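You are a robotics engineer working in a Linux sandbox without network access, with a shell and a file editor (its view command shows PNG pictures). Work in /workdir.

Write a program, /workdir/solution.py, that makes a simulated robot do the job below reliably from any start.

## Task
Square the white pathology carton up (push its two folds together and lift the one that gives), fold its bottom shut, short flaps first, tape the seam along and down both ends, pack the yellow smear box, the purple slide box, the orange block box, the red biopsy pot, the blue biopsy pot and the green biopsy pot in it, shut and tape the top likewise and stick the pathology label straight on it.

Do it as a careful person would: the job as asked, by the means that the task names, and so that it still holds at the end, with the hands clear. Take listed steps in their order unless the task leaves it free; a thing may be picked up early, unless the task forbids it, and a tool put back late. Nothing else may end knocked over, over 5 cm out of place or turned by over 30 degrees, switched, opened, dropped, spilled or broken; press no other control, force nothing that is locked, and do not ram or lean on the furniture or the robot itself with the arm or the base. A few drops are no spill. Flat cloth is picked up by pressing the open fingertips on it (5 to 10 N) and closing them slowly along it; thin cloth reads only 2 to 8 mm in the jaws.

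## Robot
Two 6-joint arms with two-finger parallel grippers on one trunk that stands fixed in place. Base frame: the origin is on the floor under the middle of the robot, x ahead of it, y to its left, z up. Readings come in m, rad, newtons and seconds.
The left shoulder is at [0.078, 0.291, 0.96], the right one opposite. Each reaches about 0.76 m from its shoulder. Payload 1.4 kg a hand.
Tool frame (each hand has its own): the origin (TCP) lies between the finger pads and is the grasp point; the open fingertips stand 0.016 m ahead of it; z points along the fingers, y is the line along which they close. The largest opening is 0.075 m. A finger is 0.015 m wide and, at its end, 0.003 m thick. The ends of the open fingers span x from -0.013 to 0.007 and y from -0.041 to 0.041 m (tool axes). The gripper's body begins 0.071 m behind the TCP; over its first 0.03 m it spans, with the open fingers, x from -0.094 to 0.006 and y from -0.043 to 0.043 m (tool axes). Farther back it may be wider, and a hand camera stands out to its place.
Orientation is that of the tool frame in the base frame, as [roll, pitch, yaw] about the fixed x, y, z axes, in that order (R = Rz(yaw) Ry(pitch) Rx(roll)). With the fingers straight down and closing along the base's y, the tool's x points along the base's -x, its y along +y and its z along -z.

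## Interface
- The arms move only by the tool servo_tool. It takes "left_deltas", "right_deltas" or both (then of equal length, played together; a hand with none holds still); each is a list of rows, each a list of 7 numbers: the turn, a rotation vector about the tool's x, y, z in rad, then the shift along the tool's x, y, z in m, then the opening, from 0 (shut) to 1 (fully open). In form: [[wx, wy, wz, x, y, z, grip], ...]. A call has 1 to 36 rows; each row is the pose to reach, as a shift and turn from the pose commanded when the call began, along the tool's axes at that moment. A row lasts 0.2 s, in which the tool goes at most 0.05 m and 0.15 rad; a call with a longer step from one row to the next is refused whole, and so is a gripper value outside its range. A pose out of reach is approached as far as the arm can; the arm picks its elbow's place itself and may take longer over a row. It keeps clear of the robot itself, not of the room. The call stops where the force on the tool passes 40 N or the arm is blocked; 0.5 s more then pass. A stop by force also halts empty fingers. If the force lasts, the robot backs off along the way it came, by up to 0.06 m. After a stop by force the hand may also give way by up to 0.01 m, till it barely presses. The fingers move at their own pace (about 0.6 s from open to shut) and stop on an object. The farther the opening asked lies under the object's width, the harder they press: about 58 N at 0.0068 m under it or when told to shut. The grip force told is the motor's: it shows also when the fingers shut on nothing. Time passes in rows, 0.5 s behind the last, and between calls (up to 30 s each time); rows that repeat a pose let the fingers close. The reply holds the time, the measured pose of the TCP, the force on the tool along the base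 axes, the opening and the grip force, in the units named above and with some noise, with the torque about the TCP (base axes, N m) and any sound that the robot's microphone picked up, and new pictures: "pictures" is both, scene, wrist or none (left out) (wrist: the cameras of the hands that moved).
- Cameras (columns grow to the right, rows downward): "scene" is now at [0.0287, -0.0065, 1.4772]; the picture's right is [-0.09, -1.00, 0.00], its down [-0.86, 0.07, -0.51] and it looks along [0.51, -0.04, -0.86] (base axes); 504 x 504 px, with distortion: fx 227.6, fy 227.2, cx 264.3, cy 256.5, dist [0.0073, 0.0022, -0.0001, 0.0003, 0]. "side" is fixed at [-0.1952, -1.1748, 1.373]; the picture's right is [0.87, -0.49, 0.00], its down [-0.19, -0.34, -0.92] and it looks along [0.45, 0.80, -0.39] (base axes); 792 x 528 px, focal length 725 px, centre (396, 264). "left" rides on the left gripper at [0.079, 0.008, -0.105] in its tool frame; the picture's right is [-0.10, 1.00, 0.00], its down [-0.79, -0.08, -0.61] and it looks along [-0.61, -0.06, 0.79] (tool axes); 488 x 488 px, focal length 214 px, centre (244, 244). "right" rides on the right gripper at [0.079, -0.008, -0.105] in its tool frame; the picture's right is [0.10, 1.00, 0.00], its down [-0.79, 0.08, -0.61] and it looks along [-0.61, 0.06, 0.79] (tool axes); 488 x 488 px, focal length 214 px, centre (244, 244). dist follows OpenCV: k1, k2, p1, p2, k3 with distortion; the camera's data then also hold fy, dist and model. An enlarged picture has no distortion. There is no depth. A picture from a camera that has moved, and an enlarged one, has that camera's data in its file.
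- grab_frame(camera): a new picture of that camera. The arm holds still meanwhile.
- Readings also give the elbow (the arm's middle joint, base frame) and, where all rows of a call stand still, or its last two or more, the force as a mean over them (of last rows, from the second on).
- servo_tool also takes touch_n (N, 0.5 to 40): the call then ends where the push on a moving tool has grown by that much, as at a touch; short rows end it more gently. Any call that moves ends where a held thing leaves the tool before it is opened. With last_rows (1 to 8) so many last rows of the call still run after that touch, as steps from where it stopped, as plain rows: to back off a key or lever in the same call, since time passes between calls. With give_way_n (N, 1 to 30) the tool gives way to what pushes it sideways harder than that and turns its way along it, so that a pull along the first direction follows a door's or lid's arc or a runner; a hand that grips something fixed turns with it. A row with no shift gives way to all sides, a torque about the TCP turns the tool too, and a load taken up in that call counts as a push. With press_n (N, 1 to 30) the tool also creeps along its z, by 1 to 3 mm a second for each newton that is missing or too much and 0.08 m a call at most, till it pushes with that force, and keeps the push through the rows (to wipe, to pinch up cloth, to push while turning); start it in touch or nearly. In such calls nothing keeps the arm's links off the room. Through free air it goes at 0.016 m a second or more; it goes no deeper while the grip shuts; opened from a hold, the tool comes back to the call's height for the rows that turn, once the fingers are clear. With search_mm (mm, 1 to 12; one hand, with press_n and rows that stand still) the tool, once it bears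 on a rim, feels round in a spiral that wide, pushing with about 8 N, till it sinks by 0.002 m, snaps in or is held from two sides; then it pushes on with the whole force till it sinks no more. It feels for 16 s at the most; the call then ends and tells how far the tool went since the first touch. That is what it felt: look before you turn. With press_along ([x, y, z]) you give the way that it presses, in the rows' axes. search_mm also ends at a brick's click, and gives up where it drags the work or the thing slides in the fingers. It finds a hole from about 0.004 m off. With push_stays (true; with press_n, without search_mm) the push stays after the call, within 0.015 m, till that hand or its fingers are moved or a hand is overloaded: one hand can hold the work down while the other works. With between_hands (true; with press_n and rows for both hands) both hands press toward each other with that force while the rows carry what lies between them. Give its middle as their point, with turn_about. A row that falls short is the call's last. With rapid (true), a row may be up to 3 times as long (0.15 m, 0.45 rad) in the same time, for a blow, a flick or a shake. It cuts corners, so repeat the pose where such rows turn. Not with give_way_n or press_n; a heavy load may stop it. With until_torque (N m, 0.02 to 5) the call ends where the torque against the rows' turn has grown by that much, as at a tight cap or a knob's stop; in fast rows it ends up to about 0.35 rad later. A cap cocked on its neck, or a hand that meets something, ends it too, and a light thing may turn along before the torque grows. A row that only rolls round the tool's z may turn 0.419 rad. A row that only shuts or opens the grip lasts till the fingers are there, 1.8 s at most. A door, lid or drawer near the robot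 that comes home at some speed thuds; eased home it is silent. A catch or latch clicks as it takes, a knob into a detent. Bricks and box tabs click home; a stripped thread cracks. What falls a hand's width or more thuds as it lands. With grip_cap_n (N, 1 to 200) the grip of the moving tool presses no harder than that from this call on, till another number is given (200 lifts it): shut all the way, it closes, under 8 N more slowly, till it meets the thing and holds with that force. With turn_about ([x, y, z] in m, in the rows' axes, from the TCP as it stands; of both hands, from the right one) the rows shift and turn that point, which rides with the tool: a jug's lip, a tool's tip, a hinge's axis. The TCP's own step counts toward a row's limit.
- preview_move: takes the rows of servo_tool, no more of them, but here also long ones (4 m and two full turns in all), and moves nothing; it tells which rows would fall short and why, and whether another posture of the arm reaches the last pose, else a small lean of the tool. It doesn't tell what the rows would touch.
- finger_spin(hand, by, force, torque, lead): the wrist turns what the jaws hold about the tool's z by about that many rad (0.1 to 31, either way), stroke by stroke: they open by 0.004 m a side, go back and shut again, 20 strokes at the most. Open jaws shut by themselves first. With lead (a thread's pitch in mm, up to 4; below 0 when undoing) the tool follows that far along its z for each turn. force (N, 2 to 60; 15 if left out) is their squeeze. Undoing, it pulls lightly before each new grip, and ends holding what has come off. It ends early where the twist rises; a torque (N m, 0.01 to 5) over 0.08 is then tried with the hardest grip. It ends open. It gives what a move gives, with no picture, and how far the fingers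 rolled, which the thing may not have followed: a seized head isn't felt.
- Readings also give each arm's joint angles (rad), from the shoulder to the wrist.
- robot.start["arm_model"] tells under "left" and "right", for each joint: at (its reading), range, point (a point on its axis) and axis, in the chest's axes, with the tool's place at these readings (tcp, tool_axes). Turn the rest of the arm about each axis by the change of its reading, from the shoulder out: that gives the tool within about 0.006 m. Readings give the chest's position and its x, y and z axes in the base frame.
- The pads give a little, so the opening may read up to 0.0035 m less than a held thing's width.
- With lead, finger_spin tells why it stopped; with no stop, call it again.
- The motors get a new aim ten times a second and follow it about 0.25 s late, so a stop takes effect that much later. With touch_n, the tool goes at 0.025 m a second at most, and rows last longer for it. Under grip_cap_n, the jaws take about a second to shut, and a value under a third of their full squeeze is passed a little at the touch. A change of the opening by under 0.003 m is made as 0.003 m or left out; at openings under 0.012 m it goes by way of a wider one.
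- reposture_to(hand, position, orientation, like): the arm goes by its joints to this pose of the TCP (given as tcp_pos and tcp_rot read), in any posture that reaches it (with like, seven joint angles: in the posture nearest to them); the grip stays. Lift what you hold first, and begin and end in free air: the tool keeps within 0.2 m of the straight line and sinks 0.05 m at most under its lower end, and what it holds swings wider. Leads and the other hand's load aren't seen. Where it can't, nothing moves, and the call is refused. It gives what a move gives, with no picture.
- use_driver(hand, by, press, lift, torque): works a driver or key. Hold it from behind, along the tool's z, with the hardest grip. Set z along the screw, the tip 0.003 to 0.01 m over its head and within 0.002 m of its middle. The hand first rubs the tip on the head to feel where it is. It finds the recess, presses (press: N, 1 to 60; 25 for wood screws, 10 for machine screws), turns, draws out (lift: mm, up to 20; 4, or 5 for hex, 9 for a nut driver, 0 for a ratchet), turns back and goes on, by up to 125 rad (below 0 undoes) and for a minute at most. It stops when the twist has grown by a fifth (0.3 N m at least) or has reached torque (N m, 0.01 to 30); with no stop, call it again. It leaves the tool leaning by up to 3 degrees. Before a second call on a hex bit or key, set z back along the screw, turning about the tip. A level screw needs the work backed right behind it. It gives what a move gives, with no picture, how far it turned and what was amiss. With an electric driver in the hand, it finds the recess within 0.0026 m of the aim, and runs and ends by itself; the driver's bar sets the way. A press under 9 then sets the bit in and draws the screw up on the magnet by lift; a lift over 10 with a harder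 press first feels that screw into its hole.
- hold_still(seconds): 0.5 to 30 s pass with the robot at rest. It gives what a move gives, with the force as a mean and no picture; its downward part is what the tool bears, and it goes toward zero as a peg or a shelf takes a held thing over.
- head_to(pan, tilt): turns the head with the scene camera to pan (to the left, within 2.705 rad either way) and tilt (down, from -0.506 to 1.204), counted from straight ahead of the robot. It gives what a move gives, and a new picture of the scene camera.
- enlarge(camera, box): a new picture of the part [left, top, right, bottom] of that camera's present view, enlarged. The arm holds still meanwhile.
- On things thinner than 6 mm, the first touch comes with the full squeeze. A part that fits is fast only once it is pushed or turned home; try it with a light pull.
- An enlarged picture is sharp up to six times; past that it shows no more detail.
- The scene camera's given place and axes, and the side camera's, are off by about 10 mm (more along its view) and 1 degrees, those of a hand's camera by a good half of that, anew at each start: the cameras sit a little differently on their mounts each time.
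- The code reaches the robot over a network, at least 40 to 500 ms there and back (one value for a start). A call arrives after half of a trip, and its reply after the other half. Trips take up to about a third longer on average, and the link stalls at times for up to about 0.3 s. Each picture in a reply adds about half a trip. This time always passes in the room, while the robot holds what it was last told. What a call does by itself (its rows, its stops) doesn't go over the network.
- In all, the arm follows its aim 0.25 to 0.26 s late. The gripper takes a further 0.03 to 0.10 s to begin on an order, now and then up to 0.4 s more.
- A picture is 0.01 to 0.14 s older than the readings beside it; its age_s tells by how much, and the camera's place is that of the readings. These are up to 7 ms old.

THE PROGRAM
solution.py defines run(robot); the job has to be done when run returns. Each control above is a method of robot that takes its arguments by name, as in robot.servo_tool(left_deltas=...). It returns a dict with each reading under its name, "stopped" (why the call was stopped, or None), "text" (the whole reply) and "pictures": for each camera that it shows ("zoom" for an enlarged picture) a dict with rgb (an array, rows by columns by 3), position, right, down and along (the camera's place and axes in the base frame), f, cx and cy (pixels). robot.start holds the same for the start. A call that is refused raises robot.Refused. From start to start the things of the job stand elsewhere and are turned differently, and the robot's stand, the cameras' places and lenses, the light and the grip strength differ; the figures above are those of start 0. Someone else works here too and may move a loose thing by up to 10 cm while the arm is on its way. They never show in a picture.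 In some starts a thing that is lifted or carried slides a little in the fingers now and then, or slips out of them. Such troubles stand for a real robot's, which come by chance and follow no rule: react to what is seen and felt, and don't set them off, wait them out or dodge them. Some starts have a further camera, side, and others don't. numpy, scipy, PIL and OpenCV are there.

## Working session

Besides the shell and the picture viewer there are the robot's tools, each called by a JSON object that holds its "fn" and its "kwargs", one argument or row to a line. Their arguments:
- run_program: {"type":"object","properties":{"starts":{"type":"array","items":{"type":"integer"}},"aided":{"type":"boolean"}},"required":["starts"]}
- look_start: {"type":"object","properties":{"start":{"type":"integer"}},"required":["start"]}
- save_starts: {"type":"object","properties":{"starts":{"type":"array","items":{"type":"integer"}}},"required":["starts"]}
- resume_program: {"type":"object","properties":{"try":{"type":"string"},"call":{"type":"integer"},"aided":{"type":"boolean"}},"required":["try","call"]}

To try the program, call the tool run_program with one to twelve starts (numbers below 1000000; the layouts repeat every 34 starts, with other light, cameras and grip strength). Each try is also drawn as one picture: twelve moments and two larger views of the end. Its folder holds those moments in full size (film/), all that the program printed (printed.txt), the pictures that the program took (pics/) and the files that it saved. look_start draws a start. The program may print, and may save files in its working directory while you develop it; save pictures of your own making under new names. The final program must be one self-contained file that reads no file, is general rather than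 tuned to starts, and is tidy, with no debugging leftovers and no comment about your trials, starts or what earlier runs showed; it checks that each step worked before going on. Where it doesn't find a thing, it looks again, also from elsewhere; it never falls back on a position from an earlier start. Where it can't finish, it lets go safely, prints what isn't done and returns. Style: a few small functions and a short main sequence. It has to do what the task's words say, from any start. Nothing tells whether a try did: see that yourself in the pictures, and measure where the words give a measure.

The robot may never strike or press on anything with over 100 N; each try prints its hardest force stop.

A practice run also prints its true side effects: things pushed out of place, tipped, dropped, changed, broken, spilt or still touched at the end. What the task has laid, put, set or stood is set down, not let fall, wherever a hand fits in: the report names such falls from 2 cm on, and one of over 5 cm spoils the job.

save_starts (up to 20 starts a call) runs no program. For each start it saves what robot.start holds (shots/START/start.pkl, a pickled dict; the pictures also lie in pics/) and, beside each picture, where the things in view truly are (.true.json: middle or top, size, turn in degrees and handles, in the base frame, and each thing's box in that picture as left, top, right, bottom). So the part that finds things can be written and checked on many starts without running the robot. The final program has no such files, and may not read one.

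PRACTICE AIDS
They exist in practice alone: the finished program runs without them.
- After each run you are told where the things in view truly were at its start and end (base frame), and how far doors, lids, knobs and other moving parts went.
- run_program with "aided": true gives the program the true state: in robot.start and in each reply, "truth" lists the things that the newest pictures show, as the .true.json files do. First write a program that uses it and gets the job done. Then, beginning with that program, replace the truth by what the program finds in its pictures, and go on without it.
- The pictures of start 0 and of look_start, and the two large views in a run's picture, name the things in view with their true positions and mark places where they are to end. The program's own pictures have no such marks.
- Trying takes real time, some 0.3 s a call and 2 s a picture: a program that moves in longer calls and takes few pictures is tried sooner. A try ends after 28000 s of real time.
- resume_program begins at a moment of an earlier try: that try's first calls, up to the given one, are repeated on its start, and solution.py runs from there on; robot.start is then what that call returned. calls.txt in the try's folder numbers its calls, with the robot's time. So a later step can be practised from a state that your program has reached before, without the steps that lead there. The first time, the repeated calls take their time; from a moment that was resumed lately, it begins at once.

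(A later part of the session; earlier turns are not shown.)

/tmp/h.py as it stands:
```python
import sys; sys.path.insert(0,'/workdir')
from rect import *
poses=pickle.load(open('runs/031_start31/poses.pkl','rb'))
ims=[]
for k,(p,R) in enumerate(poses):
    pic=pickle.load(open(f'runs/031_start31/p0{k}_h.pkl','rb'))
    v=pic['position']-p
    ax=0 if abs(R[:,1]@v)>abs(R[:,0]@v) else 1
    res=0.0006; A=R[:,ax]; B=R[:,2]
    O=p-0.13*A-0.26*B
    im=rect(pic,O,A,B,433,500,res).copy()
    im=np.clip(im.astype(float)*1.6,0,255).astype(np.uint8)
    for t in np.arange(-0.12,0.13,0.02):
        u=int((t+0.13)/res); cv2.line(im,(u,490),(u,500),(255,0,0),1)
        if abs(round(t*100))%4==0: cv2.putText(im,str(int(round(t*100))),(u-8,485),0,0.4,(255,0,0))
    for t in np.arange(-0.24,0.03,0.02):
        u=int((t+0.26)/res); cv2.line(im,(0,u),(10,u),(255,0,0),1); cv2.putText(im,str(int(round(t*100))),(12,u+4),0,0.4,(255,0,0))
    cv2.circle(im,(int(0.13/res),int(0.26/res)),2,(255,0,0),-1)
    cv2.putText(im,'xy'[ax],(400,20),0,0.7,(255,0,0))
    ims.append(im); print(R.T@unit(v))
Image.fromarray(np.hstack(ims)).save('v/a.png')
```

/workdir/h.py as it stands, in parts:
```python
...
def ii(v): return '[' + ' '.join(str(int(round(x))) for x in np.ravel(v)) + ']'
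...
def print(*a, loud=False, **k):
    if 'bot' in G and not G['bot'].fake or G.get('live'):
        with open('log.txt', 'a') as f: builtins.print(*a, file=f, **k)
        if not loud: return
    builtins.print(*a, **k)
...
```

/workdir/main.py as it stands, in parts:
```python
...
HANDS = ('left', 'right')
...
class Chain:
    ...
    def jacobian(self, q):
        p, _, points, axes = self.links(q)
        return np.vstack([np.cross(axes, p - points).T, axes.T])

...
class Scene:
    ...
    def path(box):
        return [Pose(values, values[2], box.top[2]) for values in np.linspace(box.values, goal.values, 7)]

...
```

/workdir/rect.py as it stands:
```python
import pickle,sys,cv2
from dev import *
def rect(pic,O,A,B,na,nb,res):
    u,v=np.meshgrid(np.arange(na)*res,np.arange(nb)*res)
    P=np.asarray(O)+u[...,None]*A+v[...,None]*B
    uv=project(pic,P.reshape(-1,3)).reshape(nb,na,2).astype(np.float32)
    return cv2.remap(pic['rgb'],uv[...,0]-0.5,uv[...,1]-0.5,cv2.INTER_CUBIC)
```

{"fn": "run_program", "kwargs": {
  "starts": [0,26,19,28,5,12,23,33,2,9],
  "aided": true
}}

```text
start 0: the program ran to its end; ended at 1062 s after 605 calls; force stops 0; side effects: none; picture: runs/107_start0/film.png
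truly, at the start (base frame, m): yellow smear box middle [0.5, 0.395, 0.755], turned -170.0 degrees; white pathology carton inside top [0.472, 0.003, 0.818], turned -83.0 degrees; purple slide box middle [0.525, 0.227, 0.759], turned -169.0 degrees; orange block box middle [0.513, 0.311, 0.761], turned -175.0 degrees; red biopsy pot middle [0.431, 0.213, 0.765], turned -172.0 degrees; blue biopsy pot middle [0.419, 0.297, 0.765], turned -172.0 degrees; green biopsy pot middle [0.406, 0.381, 0.765], turned -172.0 degrees; pathology label middle [0.476, -0.505, 0.815], turned -110.0 degrees; white pathology carton front bottom flap middle [0.428, -0.002, 0.742], turned to 0.0 degrees (shut 90.0, open 0.0); white pathology carton left bottom flap middle [0.428, 0.033, 0.748], turned to 0.0 degrees (shut 90.0, open 0.0); white pathology carton back bottom flap middle [0.445, -0.151, 0.751], turned to 0.0 degrees (shut 90.0, open 0.0); white pathology carton right bottom flap middle [0.453, -0.185, 0.744], turned to -0.0 degrees (shut 90.0, open 0.0); white pathology carton left wall middle [0.512, 0.043, 0.748], turned to 2.0 degrees (shut 90.0, open 0.0); specimen tray middle [0.473, 0.305, 0.746], turned -172.0 degrees; white pathology carton back wall middle [0.533, -0.141, 0.751], turned to 178.0 degrees (shut 90.0, open 0.0); white pathology carton right wall middle [0.537, -0.176, 0.744], turned to 2.0 degrees (shut 90.0, open 0.0)
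truly, at the end (base frame, m): white pathology carton middle [0.527, 0.008, 0.792], turned -85.0 degrees; yellow smear box middle [0.477, 0.008, 0.757], turned 92.0 degrees; white pathology carton inside top [0.451, 0.001, 0.748], turned -85.0 degrees; purple slide box middle [0.419, -0.006, 0.761], turned 96.0 degrees; orange block box middle [0.481, 0.379, 0.761], turned -178.0 degrees; red biopsy pot middle [0.431, 0.213, 0.765], turned -172.0 degrees; blue biopsy pot middle [0.419, 0.297, 0.765], turned -172.0 degrees; green biopsy pot middle [0.406, 0.381, 0.765], turned -172.0 degrees; pathology label middle [0.476, -0.505, 0.815], turned -110.0 degrees; specimen tray middle [0.473, 0.305, 0.746], turned -172.0 degrees; white pathology carton left wall middle [0.44, 0.113, 0.792], turned to 90.0 degrees (shut 90.0, open 0.0); white pathology carton left top flap middle [0.44, 0.113, 0.877], turned to -0.1 degrees (shut 90.0, open 0.0); white pathology carton left bottom flap middle [0.444, 0.075, 0.746], turned to 89.9 degrees (shut 90.0, open 0.0); label feeder middle [0.5, -0.514, 0.777], turned -110.0 degrees; white pathology carton front top flap middle [0.526, 0.008, 0.881], turned to 1.4 degrees (shut 90.0, open 0.0); white pathology carton front bottom flap middle [0.489, 0.005, 0.742], turned to 90.2 degrees (shut 90.0, open 0.0)
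truly, parts that move: white pathology carton front bottom flap turns from 90 (shut) to 0 (open) degrees: 0 at the start, -13.6 to 90.3 on the way, 90.2 at the end; white pathology carton left bottom flap turns from 90 (shut) to 0 (open) degrees: 0 at the start, 0 to 148.8 on the way, 89.9 at the end; white pathology carton back bottom flap turns from 90 (shut) to 0 (open) degrees: 0 at the start, -25.6 to 90.3 on the way, 90.2 at the end; white pathology carton right bottom flap turns from 90 (shut) to 0 (open) degrees: -0 at the start, -0 to 136.5 on the way, 89.9 at the end; white pathology carton left wall turns from 90 (shut) to 0 (open) degrees: 2 at the start, 2 to 135 on the way, 90 at the end; white pathology carton back wall turns from 90 (shut) to 0 (open) degrees: 178 at the start, 45 to 178 on the way, 90 at the end; white pathology carton right wall turns from 90 (shut) to 0 (open) degrees: 2 at the start, 2 to 135 on the way, 90 at the end; white pathology carton left top flap turns from 90 (shut) to 0 (open) degrees: 0 at the start, -0.1 to 0 on the way, -0.1 at the end
   RETRY 365 longs fold_lon:1394 the long flaps do not stay down
   NOTE 456 tape ['the left forearm leant on something, up to 9 N']
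   NOTE 457 tape ['the left forearm leant on something, up to 8 N']
   NOTE 605 pack ['stopped in row 3 (left hand): the held thing left the tool; the commanded pose is now the measured one']
FAIL pack pack:1748 take_ite:1709 play:316 stopped in row 3 (left hand): the held thing left the tool; the commanded pose is now the measured one call 605

start 26: the program ran to its end; ended at 268 s after 185 calls; force stops 0; side effects: none; picture: runs/107_start26/film.png
truly, at the start (base frame, m): white pathology carton middle [0.395, 0.144, 0.742], turned -123.0 degrees; yellow smear box middle [0.297, 0.521, 0.755], turned -102.0 degrees; white pathology carton inside top [0.358, 0.168, 0.818], turned -123.0 degrees; purple slide box middle [0.462, 0.481, 0.759], turned -101.0 degrees; orange block box middle [0.379, 0.501, 0.761], turned -108.0 degrees; red biopsy pot middle [0.439, 0.389, 0.765], turned -104.0 degrees; blue biopsy pot middle [0.357, 0.409, 0.765], turned -104.0 degrees; green biopsy pot middle [0.274, 0.429, 0.765], turned -104.0 degrees; pathology label middle [0.395, -0.444, 0.815], turned -64.0 degrees; white pathology carton back bottom flap middle [0.239, 0.067, 0.751], turned to 0.0 degrees (shut 90.0, open 0.0); white pathology carton back wall middle [0.313, 0.018, 0.751], turned to 178.0 degrees (shut 90.0, open 0.0); white pathology carton right bottom flap middle [0.223, 0.035, 0.744], turned to -0.0 degrees (shut 90.0, open 0.0); white pathology carton right wall middle [0.294, -0.011, 0.744], turned to 2.0 degrees (shut 90.0, open 0.0); specimen tray middle [0.37, 0.462, 0.746], turned -104.0 degrees; white pathology carton back top flap middle [0.387, -0.03, 0.751], turned to 0.0 degrees (shut 90.0, open 0.0); white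 pathology carton right top flap middle [0.365, -0.058, 0.744], turned to -0.0 degrees (shut 90.0, open 0.0)
truly, at the end (base frame, m): white pathology carton middle [0.404, 0.108, 0.742], turned -113.0 degrees; yellow smear box middle [0.297, 0.521, 0.755], turned -102.0 degrees; white pathology carton inside top [0.363, 0.125, 0.818], turned -113.0 degrees; purple slide box middle [0.462, 0.481, 0.759], turned -101.0 degrees; orange block box middle [0.379, 0.501, 0.761], turned -108.0 degrees; red biopsy pot middle [0.439, 0.389, 0.765], turned -104.0 degrees; blue biopsy pot middle [0.357, 0.409, 0.765], turned -104.0 degrees; green biopsy pot middle [0.274, 0.429, 0.765], turned -104.0 degrees; pathology label middle [0.395, -0.444, 0.815], turned -64.0 degrees; specimen tray middle [0.37, 0.462, 0.746], turned -104.0 degrees; label feeder middle [0.419, -0.433, 0.777], turned -64.0 degrees; white pathology carton left bottom flap middle [0.37, 0.246, 0.819], turned to 0.3 degrees (shut 90.0, open 0.0); pink patient top middle [0.607, -0.453, 0.784], its own corners (two of the hem, then the upper outer ends) [[0.616, -0.547, 0.744], [0.588, -0.443, 0.742], [0.736, -0.534, 0.752], [0.548, -0.522, 0.741]], the middle of its top edge [0.64, -0.343, 0.744], 12% lying open; white pathology carton back bottom flap middle [0.324, 0.147, 0.895], turned to 0.0 degrees (shut 90.0, open 0.0); white pathology carton left wall middle [0.448, 0.214, 0.819], turned to 92.1 degrees (shut 90.0, open 0.0); red tape gun middle [0.388, -0.231, 0.769], turned 12.0 degrees
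truly, parts that move: white pathology carton back bottom flap turns from 90 (shut) to 0 (open) degrees: 0 at the start, 0 to 0 on the way, 0 at the end; white pathology carton back wall turns from 90 (shut) to 0 (open) degrees: 178 at the start, 45 to 178 on the way, 87.9 at the end; white pathology carton right bottom flap turns from 90 (shut) to 0 (open) degrees: -0 at the start, -0 to -0 on the way, -0 at the end; white pathology carton right wall turns from 90 (shut) to 0 (open) degrees: 2 at the start, 2 to 135 on the way, 92.1 at the end; white pathology carton back top flap turns from 90 (shut) to 0 (open) degrees: 0 at the start, 0 to 0 on the way, 0 at the end; white pathology carton right top flap turns from 90 (shut) to 0 (open) degrees: -0 at the start, -0 to -0 on the way, -0 at the end; white pathology carton front bottom flap turns from 90 (shut) to 0 (open) degrees: 0 at the start, 0 to 0 on the way, 0 at the end; white pathology carton left bottom flap turns from 90 (shut) to 0 (open) degrees: 0 at the start, 0 to 0.3 on the way, 0.3 at the end
FAIL stand stand_up:1240 approach:1101 the right hand cannot reach [0.274 0.169 0.9  ] call 185

start 19: the program ran to its end; ended at 652 s after 431 calls; force stops 0; side effects: none; picture: runs/107_start19/film.png
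truly, at the start (base frame, m): white pathology carton middle [0.349, 0.121, 0.742], turned -107.0 degrees; yellow smear box middle [0.321, 0.368, 0.755], turned -2.0 degrees; white pathology carton inside top [0.306, 0.135, 0.818], turned -107.0 degrees; purple slide box middle [0.334, 0.538, 0.759], turned -1.0 degrees; orange block box middle [0.328, 0.453, 0.761], turned -8.0 degrees; red biopsy pot middle [0.429, 0.53, 0.765], turned -4.0 degrees; blue biopsy pot middle [0.422, 0.446, 0.765], turned -4.0 degrees; green biopsy pot middle [0.416, 0.361, 0.765], turned -4.0 degrees; pathology label middle [0.309, -0.401, 0.815], turned -117.0 degrees; white pathology carton back bottom flap middle [0.219, 0.005, 0.751], turned to 0.0 degrees (shut 90.0, open 0.0); white pathology carton back wall middle [0.304, -0.022, 0.751], turned to 178.0 degrees (shut 90.0, open 0.0); white pathology carton front bottom flap middle [0.264, 0.148, 0.742], turned to 0.0 degrees (shut 90.0, open 0.0); white pathology carton back top flap middle [0.389, -0.048, 0.751], turned to 0.0 degrees (shut 90.0, open 0.0); white pathology carton left bottom flap middle [0.278, 0.18, 0.748], turned to 0.0 degrees (shut 90.0, open 0.0); white pathology carton left wall middle [0.359, 0.155, 0.748], turned to 2.0 degrees (shut 90.0, open 0.0); white pathology carton front top flap middle [0.433, 0.095, 0.742], turned to 0.0 degrees (shut 90.0, open 0.0)
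truly, at the end (base frame, m): white pathology carton middle [0.407, 0.14, 0.866], turned -69.0 degrees; yellow smear box middle [0.321, 0.368, 0.755], turned -2.0 degrees; white pathology carton inside top [0.479, 0.167, 0.911], turned -69.0 degrees; purple slide box middle [0.334, 0.538, 0.759], turned -1.0 degrees; orange block box middle [0.328, 0.453, 0.761], turned -8.0 degrees; red biopsy pot middle [0.429, 0.53, 0.765], turned -4.0 degrees; blue biopsy pot middle [0.422, 0.446, 0.765], turned -4.0 degrees; green biopsy pot middle [0.416, 0.361, 0.765], turned -4.0 degrees; pathology label middle [0.309, -0.401, 0.815], turned -117.0 degrees; label feeder middle [0.332, -0.413, 0.777], turned -117.0 degrees; specimen tray middle [0.368, 0.45, 0.746], turned -4.0 degrees; white pathology carton left wall middle [0.438, 0.274, 0.866], turned to 91.9 degrees (shut 90.0, open 0.0); white pathology carton left bottom flap middle [0.453, 0.239, 0.915], turned to 87.7 degrees (shut 90.0, open 0.0); pink patient top middle [0.607, -0.453, 0.784], its own corners (two of the hem, then the upper outer ends) [[0.616, -0.547, 0.744], [0.588, -0.443, 0.742], [0.736, -0.534, 0.752], [0.548, -0.522, 0.741]], the middle of its top edge [0.64, -0.343, 0.744], 12% lying open; white pathology carton left top flap middle [0.438, 0.274, 0.782], turned to 0.0 degrees (shut 90.0, open 0.0)
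truly, parts that move: white pathology carton back bottom flap turns from 90 (shut) to 0 (open) degrees: 0 at the start, -25.3 to 61.6 on the way, 26.5 at the end; white pathology carton back wall turns from 90 (shut) to 0 (open) degrees: 178 at the start, 45 to 178 on the way, 88.1 at the end; white pathology carton front bottom flap turns from 90 (shut) to 0 (open) degrees: 0 at the start, -1.4 to 0.1 on the way, -1.1 at the end; white pathology carton back top flap turns from 90 (shut) to 0 (open) degrees: 0 at the start, 0 to 1.5 on the way, 0 at the end; white pathology carton left bottom flap turns from 90 (shut) to 0 (open) degrees: 0 at the start, 0 to 144.6 on the way, 87.7 at the end; white pathology carton left wall turns from 90 (shut) to 0 (open) degrees: 2 at the start, 2 to 135 on the way, 91.9 at the end; white pathology carton front top flap turns from 90 (shut) to 0 (open) degrees: 0 at the start, 0 to 1.8 on the way, 1.1 at the end; white pathology carton left top flap turns from 90 (shut) to 0 (open) degrees: 0 at the start, 0 to 0 on the way, 0 at the end
   NOTE 101 square ["right hand out of reach, approached as far as the arm can: row 9 (row 9: the arm would meet the robot's body; short by 0.008 m and 0.017 rad)"]
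   NOTE 395 longs ['stopped in row 6 (left hand): the held thing left the tool; the commanded pose is now the measured one']
   RETRY 395 longs fold_lon:1390 fold_lon:1379 stopped in row 6 (left hand): the held thing left the tool; 
   RETRY 416 longs fold_lon:1387 shift_bo:1349 find_box:948 locate:908 the carton is not seen
   RETRY 431 longs fold_lon:1387 shift_bo:1349 find_box:948 locate:908 the carton is not seen
FAIL longs persist:1858 fold_lon:1387 shift_bo:1349 find_box:948 locate:908 the carton is not seen call 431

start 28: the program ran to its end; ended at 786 s after 522 calls; force stops 0; side effects: lab carton back bottom is still touched; lab gun is still touched; picture: runs/107_start28/film.png
truly, at the start (base frame, m): white pathology carton middle [0.457, 0.053, 0.742], turned -84.0 degrees; yellow smear box middle [0.582, 0.41, 0.755], turned 136.0 degrees; white pathology carton inside top [0.413, 0.049, 0.818], turned -84.0 degrees; purple slide box middle [0.459, 0.292, 0.759], turned 137.0 degrees; orange block box middle [0.521, 0.351, 0.761], turned 130.0 degrees; red biopsy pot middle [0.394, 0.361, 0.765], turned 134.0 degrees; blue biopsy pot middle [0.455, 0.42, 0.765], turned 134.0 degrees; green biopsy pot middle [0.516, 0.478, 0.765], turned 134.0 degrees; pathology label middle [0.466, -0.449, 0.815], turned -107.0 degrees; white pathology carton back bottom flap middle [0.384, -0.105, 0.751], turned to 0.0 degrees (shut 90.0, open 0.0); white pathology carton front bottom flap middle [0.369, 0.044, 0.742], turned to 0.0 degrees (shut 90.0, open 0.0); white pathology carton left bottom flap middle [0.369, 0.079, 0.748], turned to 0.0 degrees (shut 90.0, open 0.0); white pathology carton right bottom flap middle [0.392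, -0.14, 0.744], turned to -0.0 degrees (shut 90.0, open 0.0); white pathology carton back wall middle [0.472, -0.096, 0.751], turned to 178.0 degrees (shut 90.0, open 0.0); white pathology carton left wall middle [0.454, 0.088, 0.748], turned to 2.0 degrees (shut 90.0, open 0.0); white pathology carton right wall middle [0.476, -0.131, 0.744], turned to 2.0 degrees (shut 90.0, open 0.0)
truly, at the end (base frame, m): white pathology carton middle [0.46, -0.09, 0.866], turned -36.0 degrees; yellow smear box middle [0.582, 0.41, 0.755], turned 136.0 degrees; white pathology carton inside top [0.505, -0.028, 0.911], turned -36.0 degrees; purple slide box middle [0.459, 0.292, 0.759], turned 137.0 degrees; orange block box middle [0.521, 0.351, 0.761], turned 130.0 degrees; red biopsy pot middle [0.394, 0.361, 0.765], turned 134.0 degrees; blue biopsy pot middle [0.455, 0.42, 0.765], turned 134.0 degrees; green biopsy pot middle [0.516, 0.478, 0.765], turned 134.0 degrees; pathology label middle [0.466, -0.449, 0.815], turned -107.0 degrees; white pathology carton back bottom flap middle [0.533, 0.0, 0.917], turned to 90.2 degrees (shut 90.0, open 0.0); red tape gun middle [0.404, 0.056, 1.026], turned -45.0 degrees; white pathology carton left bottom flap middle [0.447, 0.013, 0.913], turned to 90.0 degrees (shut 90.0, open 0.0); white pathology carton back wall middle [0.555, 0.031, 0.866], turned to 92.4 degrees (shut 90.0, open 0.0); white pathology carton left wall middle [0.417, 0.037, 0.866], turned to 87.6 degrees (shut 90.0, open 0.0); white pathology carton front bottom flap middle [0.482, -0.059, 0.917], turned to 90.3 degrees (shut 90.0, open 0.0); white pathology carton right bottom flap middle [0.568, -0.072, 0.913], turned to 90.0 degrees (shut 90.0, open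 0.0)
truly, parts that move: white pathology carton back bottom flap turns from 90 (shut) to 0 (open) degrees: 0 at the start, -25 to 90.2 on the way, 90.2 at the end; white pathology carton front bottom flap turns from 90 (shut) to 0 (open) degrees: 0 at the start, -11.1 to 90.3 on the way, 90.3 at the end; white pathology carton left bottom flap turns from 90 (shut) to 0 (open) degrees: 0 at the start, 0 to 149.4 on the way, 90 at the end; white pathology carton right bottom flap turns from 90 (shut) to 0 (open) degrees: -0 at the start, -0.4 to 146.1 on the way, 90 at the end; white pathology carton back wall turns from 90 (shut) to 0 (open) degrees: 178 at the start, 45 to 178 on the way, 92.4 at the end; white pathology carton left wall turns from 90 (shut) to 0 (open) degrees: 2 at the start, 2 to 135 on the way, 87.6 at the end; white pathology carton right wall turns from 90 (shut) to 0 (open) degrees: 2 at the start, 2 to 135 on the way, 87.4 at the end; white pathology carton left top flap turns from 90 (shut) to 0 (open) degrees: 0 at the start, 0 to 0.8 on the way, 0.8 at the end
   RETRY 422 longs fold_lon:1394 the long flaps do not stay down
FAIL tape tape:1651 roll_alo:1601 the roller lost the carton call 522

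start 5: the program ran to its end; ended at 745 s after 471 calls; force stops 0; side effects: lab carton back bottom is still touched; lab carton front bottom is still touched; lab gun is still touched; picture: runs/107_start5/film.png
truly, at the start (base frame, m): white pathology carton middle [0.45, 0.143, 0.742], turned -74.0 degrees; yellow smear box middle [0.521, 0.558, 0.755], turned 149.0 degrees; white pathology carton inside top [0.407, 0.131, 0.818], turned -74.0 degrees; purple slide box middle [0.428, 0.415, 0.759], turned 150.0 degrees; orange block box middle [0.475, 0.486, 0.761], turned 143.0 degrees; red biopsy pot middle [0.349, 0.467, 0.765], turned 147.0 degrees; blue biopsy pot middle [0.395, 0.538, 0.765], turned 147.0 degrees; green biopsy pot middle [0.441, 0.609, 0.765], turned 147.0 degrees; pathology label middle [0.454, -0.371, 0.815], turned -86.0 degrees; white pathology carton back bottom flap middle [0.405, -0.025, 0.751], turned to 0.0 degrees (shut 90.0, open 0.0); white pathology carton right bottom flap middle [0.418, -0.058, 0.744], turned to -0.0 degrees (shut 90.0, open 0.0); white pathology carton front bottom flap middle [0.364, 0.119, 0.742], turned to 0.0 degrees (shut 90.0, open 0.0); white pathology carton left bottom flap middle [0.358, 0.154, 0.748], turned to 0.0 degrees (shut 90.0, open 0.0); white pathology carton back wall middle [0.49, -0.001, 0.751], turned to 178.0 degrees (shut 90.0, open 0.0); white pathology carton left wall middle [0.44, 0.177, 0.748], turned to 2.0 degrees (shut 90.0, open 0.0); specimen tray middle [0.441, 0.508, 0.746], turned 147.0 degrees
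truly, at the end (base frame, m): white pathology carton middle [0.469, -0.092, 0.866], turned -36.0 degrees; yellow smear box middle [0.521, 0.558, 0.755], turned 149.0 degrees; white pathology carton inside top [0.514, -0.03, 0.911], turned -36.0 degrees; purple slide box middle [0.428, 0.415, 0.759], turned 150.0 degrees; orange block box middle [0.475, 0.486, 0.761], turned 143.0 degrees; red biopsy pot middle [0.349, 0.467, 0.765], turned 147.0 degrees; blue biopsy pot middle [0.395, 0.538, 0.765], turned 147.0 degrees; green biopsy pot middle [0.441, 0.609, 0.765], turned 147.0 degrees; pathology label middle [0.454, -0.371, 0.815], turned -86.0 degrees; white pathology carton left bottom flap middle [0.455, 0.013, 0.913], turned to 90.1 degrees (shut 90.0, open 0.0); red tape gun middle [0.654, -0.125, 1.013], turned 157.0 degrees; white pathology carton left wall middle [0.424, 0.035, 0.866], turned to 89.3 degrees (shut 90.0, open 0.0); white pathology carton front bottom flap middle [0.491, -0.061, 0.917], turned to 90.3 degrees (shut 90.0, open 0.0); white pathology carton back bottom flap middle [0.538, 0.001, 0.917], turned to 90.3 degrees (shut 90.0, open 0.0); white pathology carton back wall middle [0.56, 0.032, 0.866], turned to 90.7 degrees (shut 90.0, open 0.0); white pathology carton right bottom flap middle [0.575, -0.073, 0.913], turned to 90.1 degrees (shut 90.0, open 0.0)
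truly, parts that move: white pathology carton back bottom flap turns from 90 (shut) to 0 (open) degrees: 0 at the start, -25.9 to 90.3 on the way, 90.3 at the end; white pathology carton right bottom flap turns from 90 (shut) to 0 (open) degrees: -0 at the start, -0 to 144.7 on the way, 90.1 at the end; white pathology carton front bottom flap turns from 90 (shut) to 0 (open) degrees: 0 at the start, 0 to 90.3 on the way, 90.3 at the end; white pathology carton left bottom flap turns from 90 (shut) to 0 (open) degrees: 0 at the start, 0 to 149.1 on the way, 90.1 at the end; white pathology carton back wall turns from 90 (shut) to 0 (open) degrees: 178 at the start, 45 to 178 on the way, 90.7 at the end; white pathology carton left wall turns from 90 (shut) to 0 (open) degrees: 2 at the start, 2 to 135 on the way, 89.3 at the end; white pathology carton left top flap turns from 90 (shut) to 0 (open) degrees: 0 at the start, 0 to 0 on the way, 0 at the end; white pathology carton front top flap turns from 90 (shut) to 0 (open) degrees: 0 at the start, 0 to 1.8 on the way, 0.9 at the end
FAIL tape tape:1626 roll_alo:1601 the roller lost the carton call 471

start 12: the program ran to its end; ended at 1643 s after 904 calls; force stops 0; side effects: none; picture: runs/107_start12/film.png
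truly, at the start (base frame, m): white pathology carton middle [0.445, 0.148, 0.742], turned -88.0 degrees; yellow smear box middle [0.31, 0.479, 0.755], turned -85.0 degrees; white pathology carton inside top [0.401, 0.147, 0.818], turned -88.0 degrees; purple slide box middle [0.479, 0.49, 0.759], turned -84.0 degrees; orange block box middle [0.395, 0.485, 0.761], turned -91.0 degrees; red biopsy pot middle [0.485, 0.395, 0.765], turned -87.0 degrees; blue biopsy pot middle [0.4, 0.39, 0.765], turned -87.0 degrees; green biopsy pot middle [0.316, 0.385, 0.765], turned -87.0 degrees; pathology label middle [0.4, -0.431, 0.815], turned -73.0 degrees; white pathology carton back bottom flap middle [0.361, -0.004, 0.751], turned to 0.0 degrees (shut 90.0, open 0.0); white pathology carton front bottom flap middle [0.357, 0.146, 0.742], turned to 0.0 degrees (shut 90.0, open 0.0); white pathology carton back wall middle [0.45, -0.002, 0.751], turned to 178.0 degrees (shut 90.0, open 0.0); white pathology carton left bottom flap middle [0.36, 0.181, 0.748], turned to 0.0 degrees (shut 90.0, open 0.0); white pathology carton left wall middle [0.445, 0.183, 0.748], turned to 2.0 degrees (shut 90.0, open 0.0); specimen tray middle [0.397, 0.445, 0.746], turned -87.0 degrees; white pathology carton back top flap middle [0.538, 0.001, 0.751], turned to 0.0 degrees (shut 90.0, open 0.0)
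truly, at the end (base frame, m): white pathology carton middle [0.479, -0.085, 0.793], turned 139.0 degrees; yellow smear box middle [0.507, -0.047, 0.757], turned -42.0 degrees; white pathology carton inside top [0.53, -0.027, 0.748], turned 139.0 degrees; purple slide box middle [0.547, 0.001, 0.761], turned -41.0 degrees; orange block box middle [0.448, -0.003, 0.764], turned -44.0 degrees; red biopsy pot middle [0.509, 0.063, 0.768], turned 40.0 degrees; blue biopsy pot middle [0.623, -0.037, 0.768], turned -119.0 degrees; green biopsy pot middle [0.598, -0.069, 0.768], turned -163.0 degrees; pathology label middle [0.4, -0.431, 0.815], turned -73.0 degrees; specimen tray middle [0.397, 0.445, 0.746], turned -87.0 degrees; label feeder middle [0.425, -0.423, 0.777], turned -73.0 degrees; red tape gun middle [0.3, -0.179, 0.769], turned -58.0 degrees
truly, parts that move: white pathology carton back bottom flap turns from 90 (shut) to 0 (open) degrees: 0 at the start, -15.8 to 90.3 on the way, 89.8 at the end; white pathology carton front bottom flap turns from 90 (shut) to 0 (open) degrees: 0 at the start, 0 to 90.3 on the way, 89.8 at the end; white pathology carton back wall turns from 90 (shut) to 0 (open) degrees: 178 at the start, 45 to 178 on the way, 90.6 at the end; white pathology carton left bottom flap turns from 90 (shut) to 0 (open) degrees: 0 at the start, 0 to 149.6 on the way, 89.7 at the end; white pathology carton left wall turns from 90 (shut) to 0 (open) degrees: 2 at the start, 2 to 135 on the way, 89.4 at the end; white pathology carton back top flap turns from 90 (shut) to 0 (open) degrees: 0 at the start, -0.8 to 69.2 on the way, 39.3 at the end; white pathology carton left top flap turns from 90 (shut) to 0 (open) degrees: 0 at the start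, -1.6 to 130 on the way, 85.9 at the end; white pathology carton front top flap turns from 90 (shut) to 0 (open) degrees: 0 at the start, -14.7 to 48.8 on the way, 30.2 at the end
   RETRY 839 longs2 fold_lon:1394 the long flaps do not stay down
   RETRY 879 longs2 fold_lon:1394 the long flaps do not stay down
   RETRY 904 longs2 fold_lon:1394 the long flaps do not stay down
FAIL longs2 persist:1858 fold_lon:1394 the long flaps do not stay down call 904

start 23: the program ran to its end; ended at 735 s after 398 calls; force stops 0; side effects: lab carton back bottom is still touched; lab carton front bottom is still touched; lab gun is still touched; picture: runs/107_start23/film.png
truly, at the start (base frame, m): white pathology carton middle [0.52, -0.032, 0.742], turned -91.0 degrees; yellow smear box middle [0.471, 0.225, 0.755], turned -12.0 degrees; white pathology carton inside top [0.476, -0.031, 0.818], turned -91.0 degrees; purple slide box middle [0.511, 0.39, 0.759], turned -11.0 degrees; orange block box middle [0.491, 0.308, 0.761], turned -18.0 degrees; red biopsy pot middle [0.604, 0.368, 0.765], turned -14.0 degrees; blue biopsy pot middle [0.584, 0.285, 0.765], turned -14.0 degrees; green biopsy pot middle [0.564, 0.203, 0.765], turned -14.0 degrees; pathology label middle [0.492, -0.554, 0.815], turned -81.0 degrees; white pathology carton front bottom flap middle [0.432, -0.03, 0.742], turned to 0.0 degrees (shut 90.0, open 0.0); white pathology carton left bottom flap middle [0.436, 0.005, 0.748], turned to 0.0 degrees (shut 90.0, open 0.0); white pathology carton back bottom flap middle [0.429, -0.18, 0.751], turned to 0.0 degrees (shut 90.0, open 0.0); white pathology carton left wall middle [0.521, 0.003, 0.748], turned to 2.0 degrees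 (shut 90.0, open 0.0); white pathology carton back wall middle [0.517, -0.182, 0.751], turned to 178.0 degrees (shut 90.0, open 0.0); specimen tray middle [0.53, 0.298, 0.746], turned -14.0 degrees; white pathology carton left top flap middle [0.606, 0.001, 0.748], turned to 0.0 degrees (shut 90.0, open 0.0)
truly, at the end (base frame, m): white pathology carton middle [0.502, -0.083, 0.866], turned -36.0 degrees; yellow smear box middle [0.471, 0.225, 0.755], turned -12.0 degrees; white pathology carton inside top [0.547, -0.022, 0.911], turned -36.0 degrees; purple slide box middle [0.511, 0.39, 0.759], turned -11.0 degrees; orange block box middle [0.491, 0.308, 0.761], turned -18.0 degrees; red biopsy pot middle [0.604, 0.368, 0.765], turned -14.0 degrees; blue biopsy pot middle [0.584, 0.286, 0.765], turned -14.0 degrees; green biopsy pot middle [0.564, 0.203, 0.765], turned -14.0 degrees; pathology label middle [0.492, -0.554, 0.815], turned -81.0 degrees; white pathology carton left bottom flap middle [0.489, 0.02, 0.913], turned to 90.0 degrees (shut 90.0, open 0.0); red tape gun middle [0.701, -0.3, 0.982], turned 136.0 degrees; white pathology carton left wall middle [0.459, 0.044, 0.866], turned to 88.3 degrees (shut 90.0, open 0.0); white pathology carton front bottom flap middle [0.525, -0.053, 0.917], turned to 90.3 degrees (shut 90.0, open 0.0); white pathology carton back bottom flap middle [0.574, 0.007, 0.917], turned to 90.3 degrees (shut 90.0, open 0.0); white pathology carton back wall middle [0.596, 0.038, 0.866], turned to 91.7 degrees (shut 90.0, open 0.0); white pathology carton right bottom flap middle [0.609, -0.066, 0.913], turned to 90.0 degrees (shut 90.0, open 0.0)
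truly, parts that move: white pathology carton front bottom flap turns from 90 (shut) to 0 (open) degrees: 0 at the start, -4.5 to 90.3 on the way, 90.3 at the end; white pathology carton left bottom flap turns from 90 (shut) to 0 (open) degrees: 0 at the start, 0 to 148.4 on the way, 90 at the end; white pathology carton back bottom flap turns from 90 (shut) to 0 (open) degrees: 0 at the start, -16.2 to 90.3 on the way, 90.3 at the end; white pathology carton left wall turns from 90 (shut) to 0 (open) degrees: 2 at the start, 2 to 135 on the way, 88.3 at the end; white pathology carton back wall turns from 90 (shut) to 0 (open) degrees: 178 at the start, 45 to 178 on the way, 91.7 at the end; white pathology carton left top flap turns from 90 (shut) to 0 (open) degrees: 0 at the start, 0 to 1.8 on the way, 1.3 at the end; white pathology carton front top flap turns from 90 (shut) to 0 (open) degrees: 0 at the start, 0 to 2.3 on the way, 0.1 at the end; white pathology carton back top flap turns from 90 (shut) to 0 (open) degrees: 0 at the start, 0 to 1.9 on the way, 1.9 at the end
FAIL tape tape:1620 sight_gu:135 sight_gu:995 the tape gun is not in the hand call 398

start 33: the program ran to its end; ended at 624 s after 428 calls; force stops 0; side effects: none; picture: runs/107_start33/film.png
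truly, at the start (base frame, m): white pathology carton middle [0.54, 0.073, 0.742], turned -123.0 degrees; yellow smear box middle [0.452, 0.49, 0.755], turned -91.0 degrees; white pathology carton inside top [0.503, 0.097, 0.818], turned -123.0 degrees; purple slide box middle [0.622, 0.482, 0.759], turned -90.0 degrees; orange block box middle [0.537, 0.486, 0.761], turned -97.0 degrees; red biopsy pot middle [0.617, 0.387, 0.765], turned -93.0 degrees; blue biopsy pot middle [0.533, 0.391, 0.765], turned -93.0 degrees; green biopsy pot middle [0.448, 0.395, 0.765], turned -93.0 degrees; pathology label middle [0.469, -0.428, 0.815], turned -120.0 degrees; white pathology carton back bottom flap middle [0.383, -0.004, 0.751], turned to 0.0 degrees (shut 90.0, open 0.0); white pathology carton right bottom flap middle [0.367, -0.035, 0.744], turned to -0.0 degrees (shut 90.0, open 0.0); white pathology carton back wall middle [0.458, -0.053, 0.751], turned to 178.0 degrees (shut 90.0, open 0.0); white pathology carton front bottom flap middle [0.466, 0.121, 0.742], turned to 0.0 degrees (shut 90.0, open 0.0); white pathology carton left bottom flap middle [0.488, 0.149, 0.748], turned to 0.0 degrees (shut 90.0, open 0.0); white pathology carton back top flap middle [0.532, -0.101, 0.751], turned to 0.0 degrees (shut 90.0, open 0.0); white pathology carton left wall middle [0.559, 0.102, 0.748], turned to 2.0 degrees (shut 90.0, open 0.0)
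truly, at the end (base frame, m): white pathology carton middle [0.444, 0.098, 0.866], turned -20.0 degrees; yellow smear box middle [0.452, 0.49, 0.755], turned -91.0 degrees; white pathology carton inside top [0.471, 0.17, 0.911], turned -20.0 degrees; purple slide box middle [0.622, 0.482, 0.759], turned -90.0 degrees; orange block box middle [0.537, 0.486, 0.761], turned -97.0 degrees; red biopsy pot middle [0.617, 0.387, 0.765], turned -93.0 degrees; blue biopsy pot middle [0.533, 0.391, 0.765], turned -93.0 degrees; green biopsy pot middle [0.448, 0.395, 0.765], turned -93.0 degrees; pathology label middle [0.469, -0.428, 0.815], turned -120.0 degrees; label feeder middle [0.492, -0.441, 0.777], turned -120.0 degrees; specimen tray middle [0.535, 0.446, 0.746], turned -93.0 degrees; white pathology carton left wall middle [0.363, 0.21, 0.866], turned to 92.4 degrees (shut 90.0, open 0.0); white pathology carton left bottom flap middle [0.399, 0.198, 0.914], turned to 88.4 degrees (shut 90.0, open 0.0); red tape gun middle [0.397, -0.261, 0.769], turned 66.0 degrees; white pathology carton back bottom flap middle [0.483, 0.223, 0.948], turned to 36.8 degrees (shut 90.0, open 0.0); white pathology carton back wall middle [0.491, 0.244, 0.866], turned to 87.6 degrees (shut 90.0, open 0.0)
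truly, parts that move: white pathology carton back bottom flap turns from 90 (shut) to 0 (open) degrees: 0 at the start, -26.4 to 81.1 on the way, 36.8 at the end; white pathology carton right bottom flap turns from 90 (shut) to 0 (open) degrees: -0 at the start, -0 to 129.7 on the way, 82.3 at the end; white pathology carton back wall turns from 90 (shut) to 0 (open) degrees: 178 at the start, 45 to 178 on the way, 87.6 at the end; white pathology carton front bottom flap turns from 90 (shut) to 0 (open) degrees: 0 at the start, -1.5 to 0.1 on the way, -0.7 at the end; white pathology carton left bottom flap turns from 90 (shut) to 0 (open) degrees: 0 at the start, 0 to 146.7 on the way, 88.4 at the end; white pathology carton back top flap turns from 90 (shut) to 0 (open) degrees: 0 at the start, 0 to 1.3 on the way, 0.3 at the end; white pathology carton left wall turns from 90 (shut) to 0 (open) degrees: 2 at the start, 2 to 135 on the way, 92.4 at the end; white pathology carton left top flap turns from 90 (shut) to 0 (open) degrees: 0 at the start, -0.1 to 0 on the way, -0.1 at the end
   RETRY 135 square square_u:1198 lift_fol:1187 the carton does not open
   NOTE 391 longs ['stopped in row 28 (left hand): the held thing left the tool; the commanded pose is now the measured one']
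   RETRY 391 longs fold_lon:1390 fold_lon:1379 stopped in row 28 (left hand): the held thing left the tool;
   NOTE 396 longs ['left hand out of reach, approached as far as the arm can: row 3 (row 3: joint 4 at its end (1 is at the shoulder); short by 0.01 m and 0.052 rad)']
   RETRY 412 longs fold_lon:1387 shift_bo:1349 find_box:948 locate:908 the carton is not seen
   NOTE 413 longs ['left hand out of reach, approached as far as the arm can: row 1 (row 1: joint 4 at its end (1 is at the shoulder); short by 0.035 m and 0.035 rad)']
   RETRY 428 longs fold_lon:1387 shift_bo:1349 find_box:948 locate:908 the carton is not seen
FAIL longs persist:1858 fold_lon:1387 shift_bo:1349 find_box:948 locate:908 the carton is not seen call 428

start 2: the program ran to its end; ended at 968 s after 641 calls; force stops 0; side effects: none; picture: runs/107_start2/film.png
truly, at the start (base frame, m): white pathology carton middle [0.47, 0.022, 0.742], turned -79.0 degrees; yellow smear box middle [0.437, 0.246, 0.755], turned 28.0 degrees; white pathology carton inside top [0.426, 0.013, 0.818], turned -79.0 degrees; purple slide box middle [0.362, 0.398, 0.759], turned 29.0 degrees; orange block box middle [0.399, 0.322, 0.761], turned 22.0 degrees; red biopsy pot middle [0.447, 0.44, 0.765], turned 26.0 degrees; blue biopsy pot middle [0.484, 0.364, 0.765], turned 26.0 degrees; green biopsy pot middle [0.522, 0.288, 0.765], turned 26.0 degrees; pathology label middle [0.455, -0.513, 0.815], turned -99.0 degrees; white pathology carton left bottom flap middle [0.379, 0.04, 0.748], turned to 0.0 degrees (shut 90.0, open 0.0); white pathology carton front bottom flap middle [0.383, 0.004, 0.742], turned to 0.0 degrees (shut 90.0, open 0.0); specimen tray middle [0.435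, 0.34, 0.746], turned 26.0 degrees; white pathology carton back bottom flap middle [0.412, -0.143, 0.751], turned to 0.0 degrees (shut 90.0, open 0.0); white pathology carton left wall middle [0.463, 0.056, 0.748], turned to 2.0 degrees (shut 90.0, open 0.0); white pathology carton right bottom flap middle [0.423, -0.176, 0.744], turned to -0.0 degrees (shut 90.0, open 0.0); white pathology carton back wall middle [0.499, -0.125, 0.751], turned to 178.0 degrees (shut 90.0, open 0.0)
truly, at the end (base frame, m): white pathology carton middle [0.468, -0.115, 0.866], turned -43.0 degrees; yellow smear box middle [0.437, 0.246, 0.755], turned 28.0 degrees; white pathology carton inside top [0.52, -0.059, 0.911], turned -43.0 degrees; purple slide box middle [0.362, 0.398, 0.759], turned 29.0 degrees; orange block box middle [0.399, 0.322, 0.761], turned 22.0 degrees; red biopsy pot middle [0.447, 0.44, 0.765], turned 26.0 degrees; blue biopsy pot middle [0.484, 0.364, 0.765], turned 26.0 degrees; green biopsy pot middle [0.522, 0.288, 0.765], turned 26.0 degrees; pathology label middle [0.455, -0.513, 0.815], turned -99.0 degrees; label feeder middle [0.48, -0.517, 0.777], turned -99.0 degrees; specimen tray middle [0.435, 0.34, 0.746], turned 26.0 degrees; red tape gun middle [0.374, -0.317, 0.769], turned 58.0 degrees
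truly, parts that move: white pathology carton left bottom flap turns from 90 (shut) to 0 (open) degrees: 0 at the start, 0 to 148.3 on the way, 90 at the end; white pathology carton front bottom flap turns from 90 (shut) to 0 (open) degrees: 0 at the start, -0.7 to 90.3 on the way, 90.2 at the end; white pathology carton back bottom flap turns from 90 (shut) to 0 (open) degrees: 0 at the start, -14.7 to 90.3 on the way, 90.3 at the end; white pathology carton left wall turns from 90 (shut) to 0 (open) degrees: 2 at the start, 2 to 135 on the way, 89.8 at the end; white pathology carton right bottom flap turns from 90 (shut) to 0 (open) degrees: -0 at the start, -0 to 144 on the way, 90 at the end; white pathology carton back wall turns from 90 (shut) to 0 (open) degrees: 178 at the start, 45 to 178 on the way, 90.2 at the end; white pathology carton left top flap turns from 90 (shut) to 0 (open) degrees: 0 at the start, 0 to 0 on the way, 0 at the end; white pathology carton front top flap turns from 90 (shut) to 0 (open) degrees: 0 at the start, 0 to 1.7 on the way, 0.3 at the end
   RETRY 191 square square_u:1198 lift_fol:1187 the carton does not open
FAIL stand2 stand_up:1240 approach:1098 find_box:948 locate:908 the carton is not seen call 641

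start 9: the program ran to its end; ended at 651 s after 423 calls; force stops 0; side effects: lab carton back bottom is still touched; lab carton front bottom is still touched; lab gun is still touched; picture: runs/107_start9/film.png
truly, at the start (base frame, m): white pathology carton middle [0.477, 0.031, 0.742], turned -83.0 degrees; yellow smear box middle [0.528, 0.404, 0.755], turned 158.0 degrees; white pathology carton inside top [0.433, 0.026, 0.818], turned -83.0 degrees; purple slide box middle [0.458, 0.249, 0.759], turned 159.0 degrees; orange block box middle [0.493, 0.327, 0.761], turned 152.0 degrees; red biopsy pot middle [0.372, 0.288, 0.765], turned 156.0 degrees; blue biopsy pot middle [0.407, 0.366, 0.765], turned 156.0 degrees; green biopsy pot middle [0.442, 0.443, 0.765], turned 156.0 degrees; pathology label middle [0.49, -0.513, 0.815], turned -106.0 degrees; white pathology carton left bottom flap middle [0.389, 0.056, 0.748], turned to 0.0 degrees (shut 90.0, open 0.0); white pathology carton front bottom flap middle [0.389, 0.021, 0.742], turned to 0.0 degrees (shut 90.0, open 0.0); white pathology carton back bottom flap middle [0.407, -0.128, 0.751], turned to 0.0 degrees (shut 90.0, open 0.0); white pathology carton left wall middle [0.473, 0.066, 0.748], turned to 2.0 degrees (shut 90.0, open 0.0); white pathology carton right bottom flap middle [0.415, -0.162, 0.744], turned to -0.0 degrees (shut 90.0, open 0.0); white pathology carton back wall middle [0.495, -0.118, 0.751], turned to 178.0 degrees (shut 90.0, open 0.0); white pathology carton right wall middle [0.499, -0.153, 0.744], turned to 2.0 degrees (shut 90.0, open 0.0)
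truly, at the end (base frame, m): white pathology carton middle [0.478, -0.086, 0.866], turned -36.0 degrees; yellow smear box middle [0.528, 0.404, 0.755], turned 158.0 degrees; white pathology carton inside top [0.523, -0.024, 0.911], turned -36.0 degrees; purple slide box middle [0.459, 0.249, 0.759], turned 159.0 degrees; orange block box middle [0.493, 0.327, 0.761], turned 152.0 degrees; red biopsy pot middle [0.372, 0.288, 0.765], turned 156.0 degrees; blue biopsy pot middle [0.407, 0.366, 0.765], turned 156.0 degrees; green biopsy pot middle [0.442, 0.443, 0.765], turned 156.0 degrees; pathology label middle [0.49, -0.513, 0.815], turned -106.0 degrees; white pathology carton left bottom flap middle [0.464, 0.018, 0.913], turned to 90.1 degrees (shut 90.0, open 0.0); red tape gun middle [0.69, -0.147, 1.031], turned 145.0 degrees; white pathology carton left wall middle [0.434, 0.041, 0.866], turned to 88.8 degrees (shut 90.0, open 0.0); white pathology carton back bottom flap middle [0.548, 0.006, 0.917], turned to 90.3 degrees (shut 90.0, open 0.0); white pathology carton front bottom flap middle [0.5, -0.055, 0.917], turned to 90.3 degrees (shut 90.0, open 0.0); white pathology carton back wall middle [0.571, 0.036, 0.866], turned to 91.2 degrees (shut 90.0, open 0.0); white pathology carton right bottom flap middle [0.584, -0.068, 0.913], turned to 90.0 degrees (shut 90.0, open 0.0)
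truly, parts that move: white pathology carton left bottom flap turns from 90 (shut) to 0 (open) degrees: 0 at the start, 0 to 147.8 on the way, 90.1 at the end; white pathology carton front bottom flap turns from 90 (shut) to 0 (open) degrees: 0 at the start, -0.7 to 90.3 on the way, 90.3 at the end; white pathology carton back bottom flap turns from 90 (shut) to 0 (open) degrees: 0 at the start, -16.6 to 90.3 on the way, 90.3 at the end; white pathology carton left wall turns from 90 (shut) to 0 (open) degrees: 2 at the start, 2 to 135 on the way, 88.8 at the end; white pathology carton right bottom flap turns from 90 (shut) to 0 (open) degrees: -0 at the start, -0 to 145.6 on the way, 90 at the end; white pathology carton back wall turns from 90 (shut) to 0 (open) degrees: 178 at the start, 45 to 178 on the way, 91.2 at the end; white pathology carton right wall turns from 90 (shut) to 0 (open) degrees: 2 at the start, 2 to 135 on the way, 92.4 at the end; white pathology carton left top flap turns from 90 (shut) to 0 (open) degrees: 0 at the start, 0 to 3.6 on the way, 1.2 at the end
FAIL tape tape:1626 roll_alo:1601 the roller lost the carton call 423
```

```bash
cd /workdir
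cat > t25.py <<'E'
import pickle,sys,glob
sys.path.insert(0,'/workdir')
import h,main as m, numpy as np
from main import *
def load(run):
    J=pickle.load(open(run+'/joints.pkl','rb')); bot,scene=pickle.load(open(run+'/ck_survey.pkl','rb')); out=[]
    for r in J:
        a=bot.arm[r['h']]; Jac=a.told.jacobian(r['q']); r['dw']=Jac.T@r['w']/a.STIFFNESS; r['dc']=r['rows'][-1]-r['q']; r['arm']=a; out.append(r)
    return out
if __name__=='__main__':
  for run in sorted(glob.glob('runs/107_*'))[:5]:
    R=[r for r in load(run) if not r['stop']]
    for hand in HANDS:
        dw=np.array([r['dw'] for r in R if r['h']==hand]); dc=np.array([r['dc'] for r in R if r['h']==hand])
        sl=[np.polyfit(dc[:,j],dw[:,j],1) for j in range(6)]
        print(run[5:],hand[0],len(dw),'slope',np.round([s[0] for s in sl],2),'off',h.ii([s[1]*1000 for s in sl]),'rms',h.ii([1000*1.48*np.median(np.abs(dw[:,j]-np.polyval(sl[j],dc[:,j]))) for j in range(6)]))
E
python t25.py
```

```text
107_start0 l 218 slope [-0.89 -0.34 -1.28 -0.79 -0.81 -0.81] off [1 -1 -2 20 -3 3] rms [6 21 11 185 25 18]
107_start0 r 211 slope [-0.97 -0.36 -1.24  0.29 -1.02 -0.91] off [1 2 -3 10 8 -4] rms [9 23 14 174 40 23]
107_start12 l 388 slope [-1.01 -0.55 -1.32 -0.57 -0.92 -0.71] off [1 0 3 19 -2 4] rms [7 20 11 150 32 16]
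107_start12 r 262 slope [-0.98 -0.42 -1.1  -0.43 -0.96 -0.88] off [-1 2 0 13 16 -2] rms [7 20 14 131 38 22]
107_start19 l 129 slope [-0.93 -0.51 -1.14  0.26 -0.79 -0.78] off [-2 -1 5 25 0 3] rms [7 18 9 132 37 15]
107_start19 r 159 slope [-0.9  -0.38 -1.23  0.71 -1.06 -0.86] off [2 1 0 -1 18 -3] rms [8 24 16 175 40 22]
107_start2 l 228 slope [-0.96 -0.64 -1.13 -0.62 -0.85 -0.7 ] off [0 0 -1 8 -4 3] rms [6 19 10 104 29 16]
107_start2 r 282 slope [-0.96 -0.49 -1.15 -0.22 -0.94 -0.91] off [2 4 -2 27 8 1] rms [7 21 13 150 46 17]
107_start23 l 123 slope [-0.93 -0.35 -1.31 -0.8  -0.75 -0.86] off [4 -1 1 26 -2 3] rms [8 25 13 180 29 21]
107_start23 r 140 slope [-0.93 -0.53 -1.17  0.83 -1.09 -0.96] off [0 0 1 37 7 -2] rms [6 20 16 135 32 17]
```

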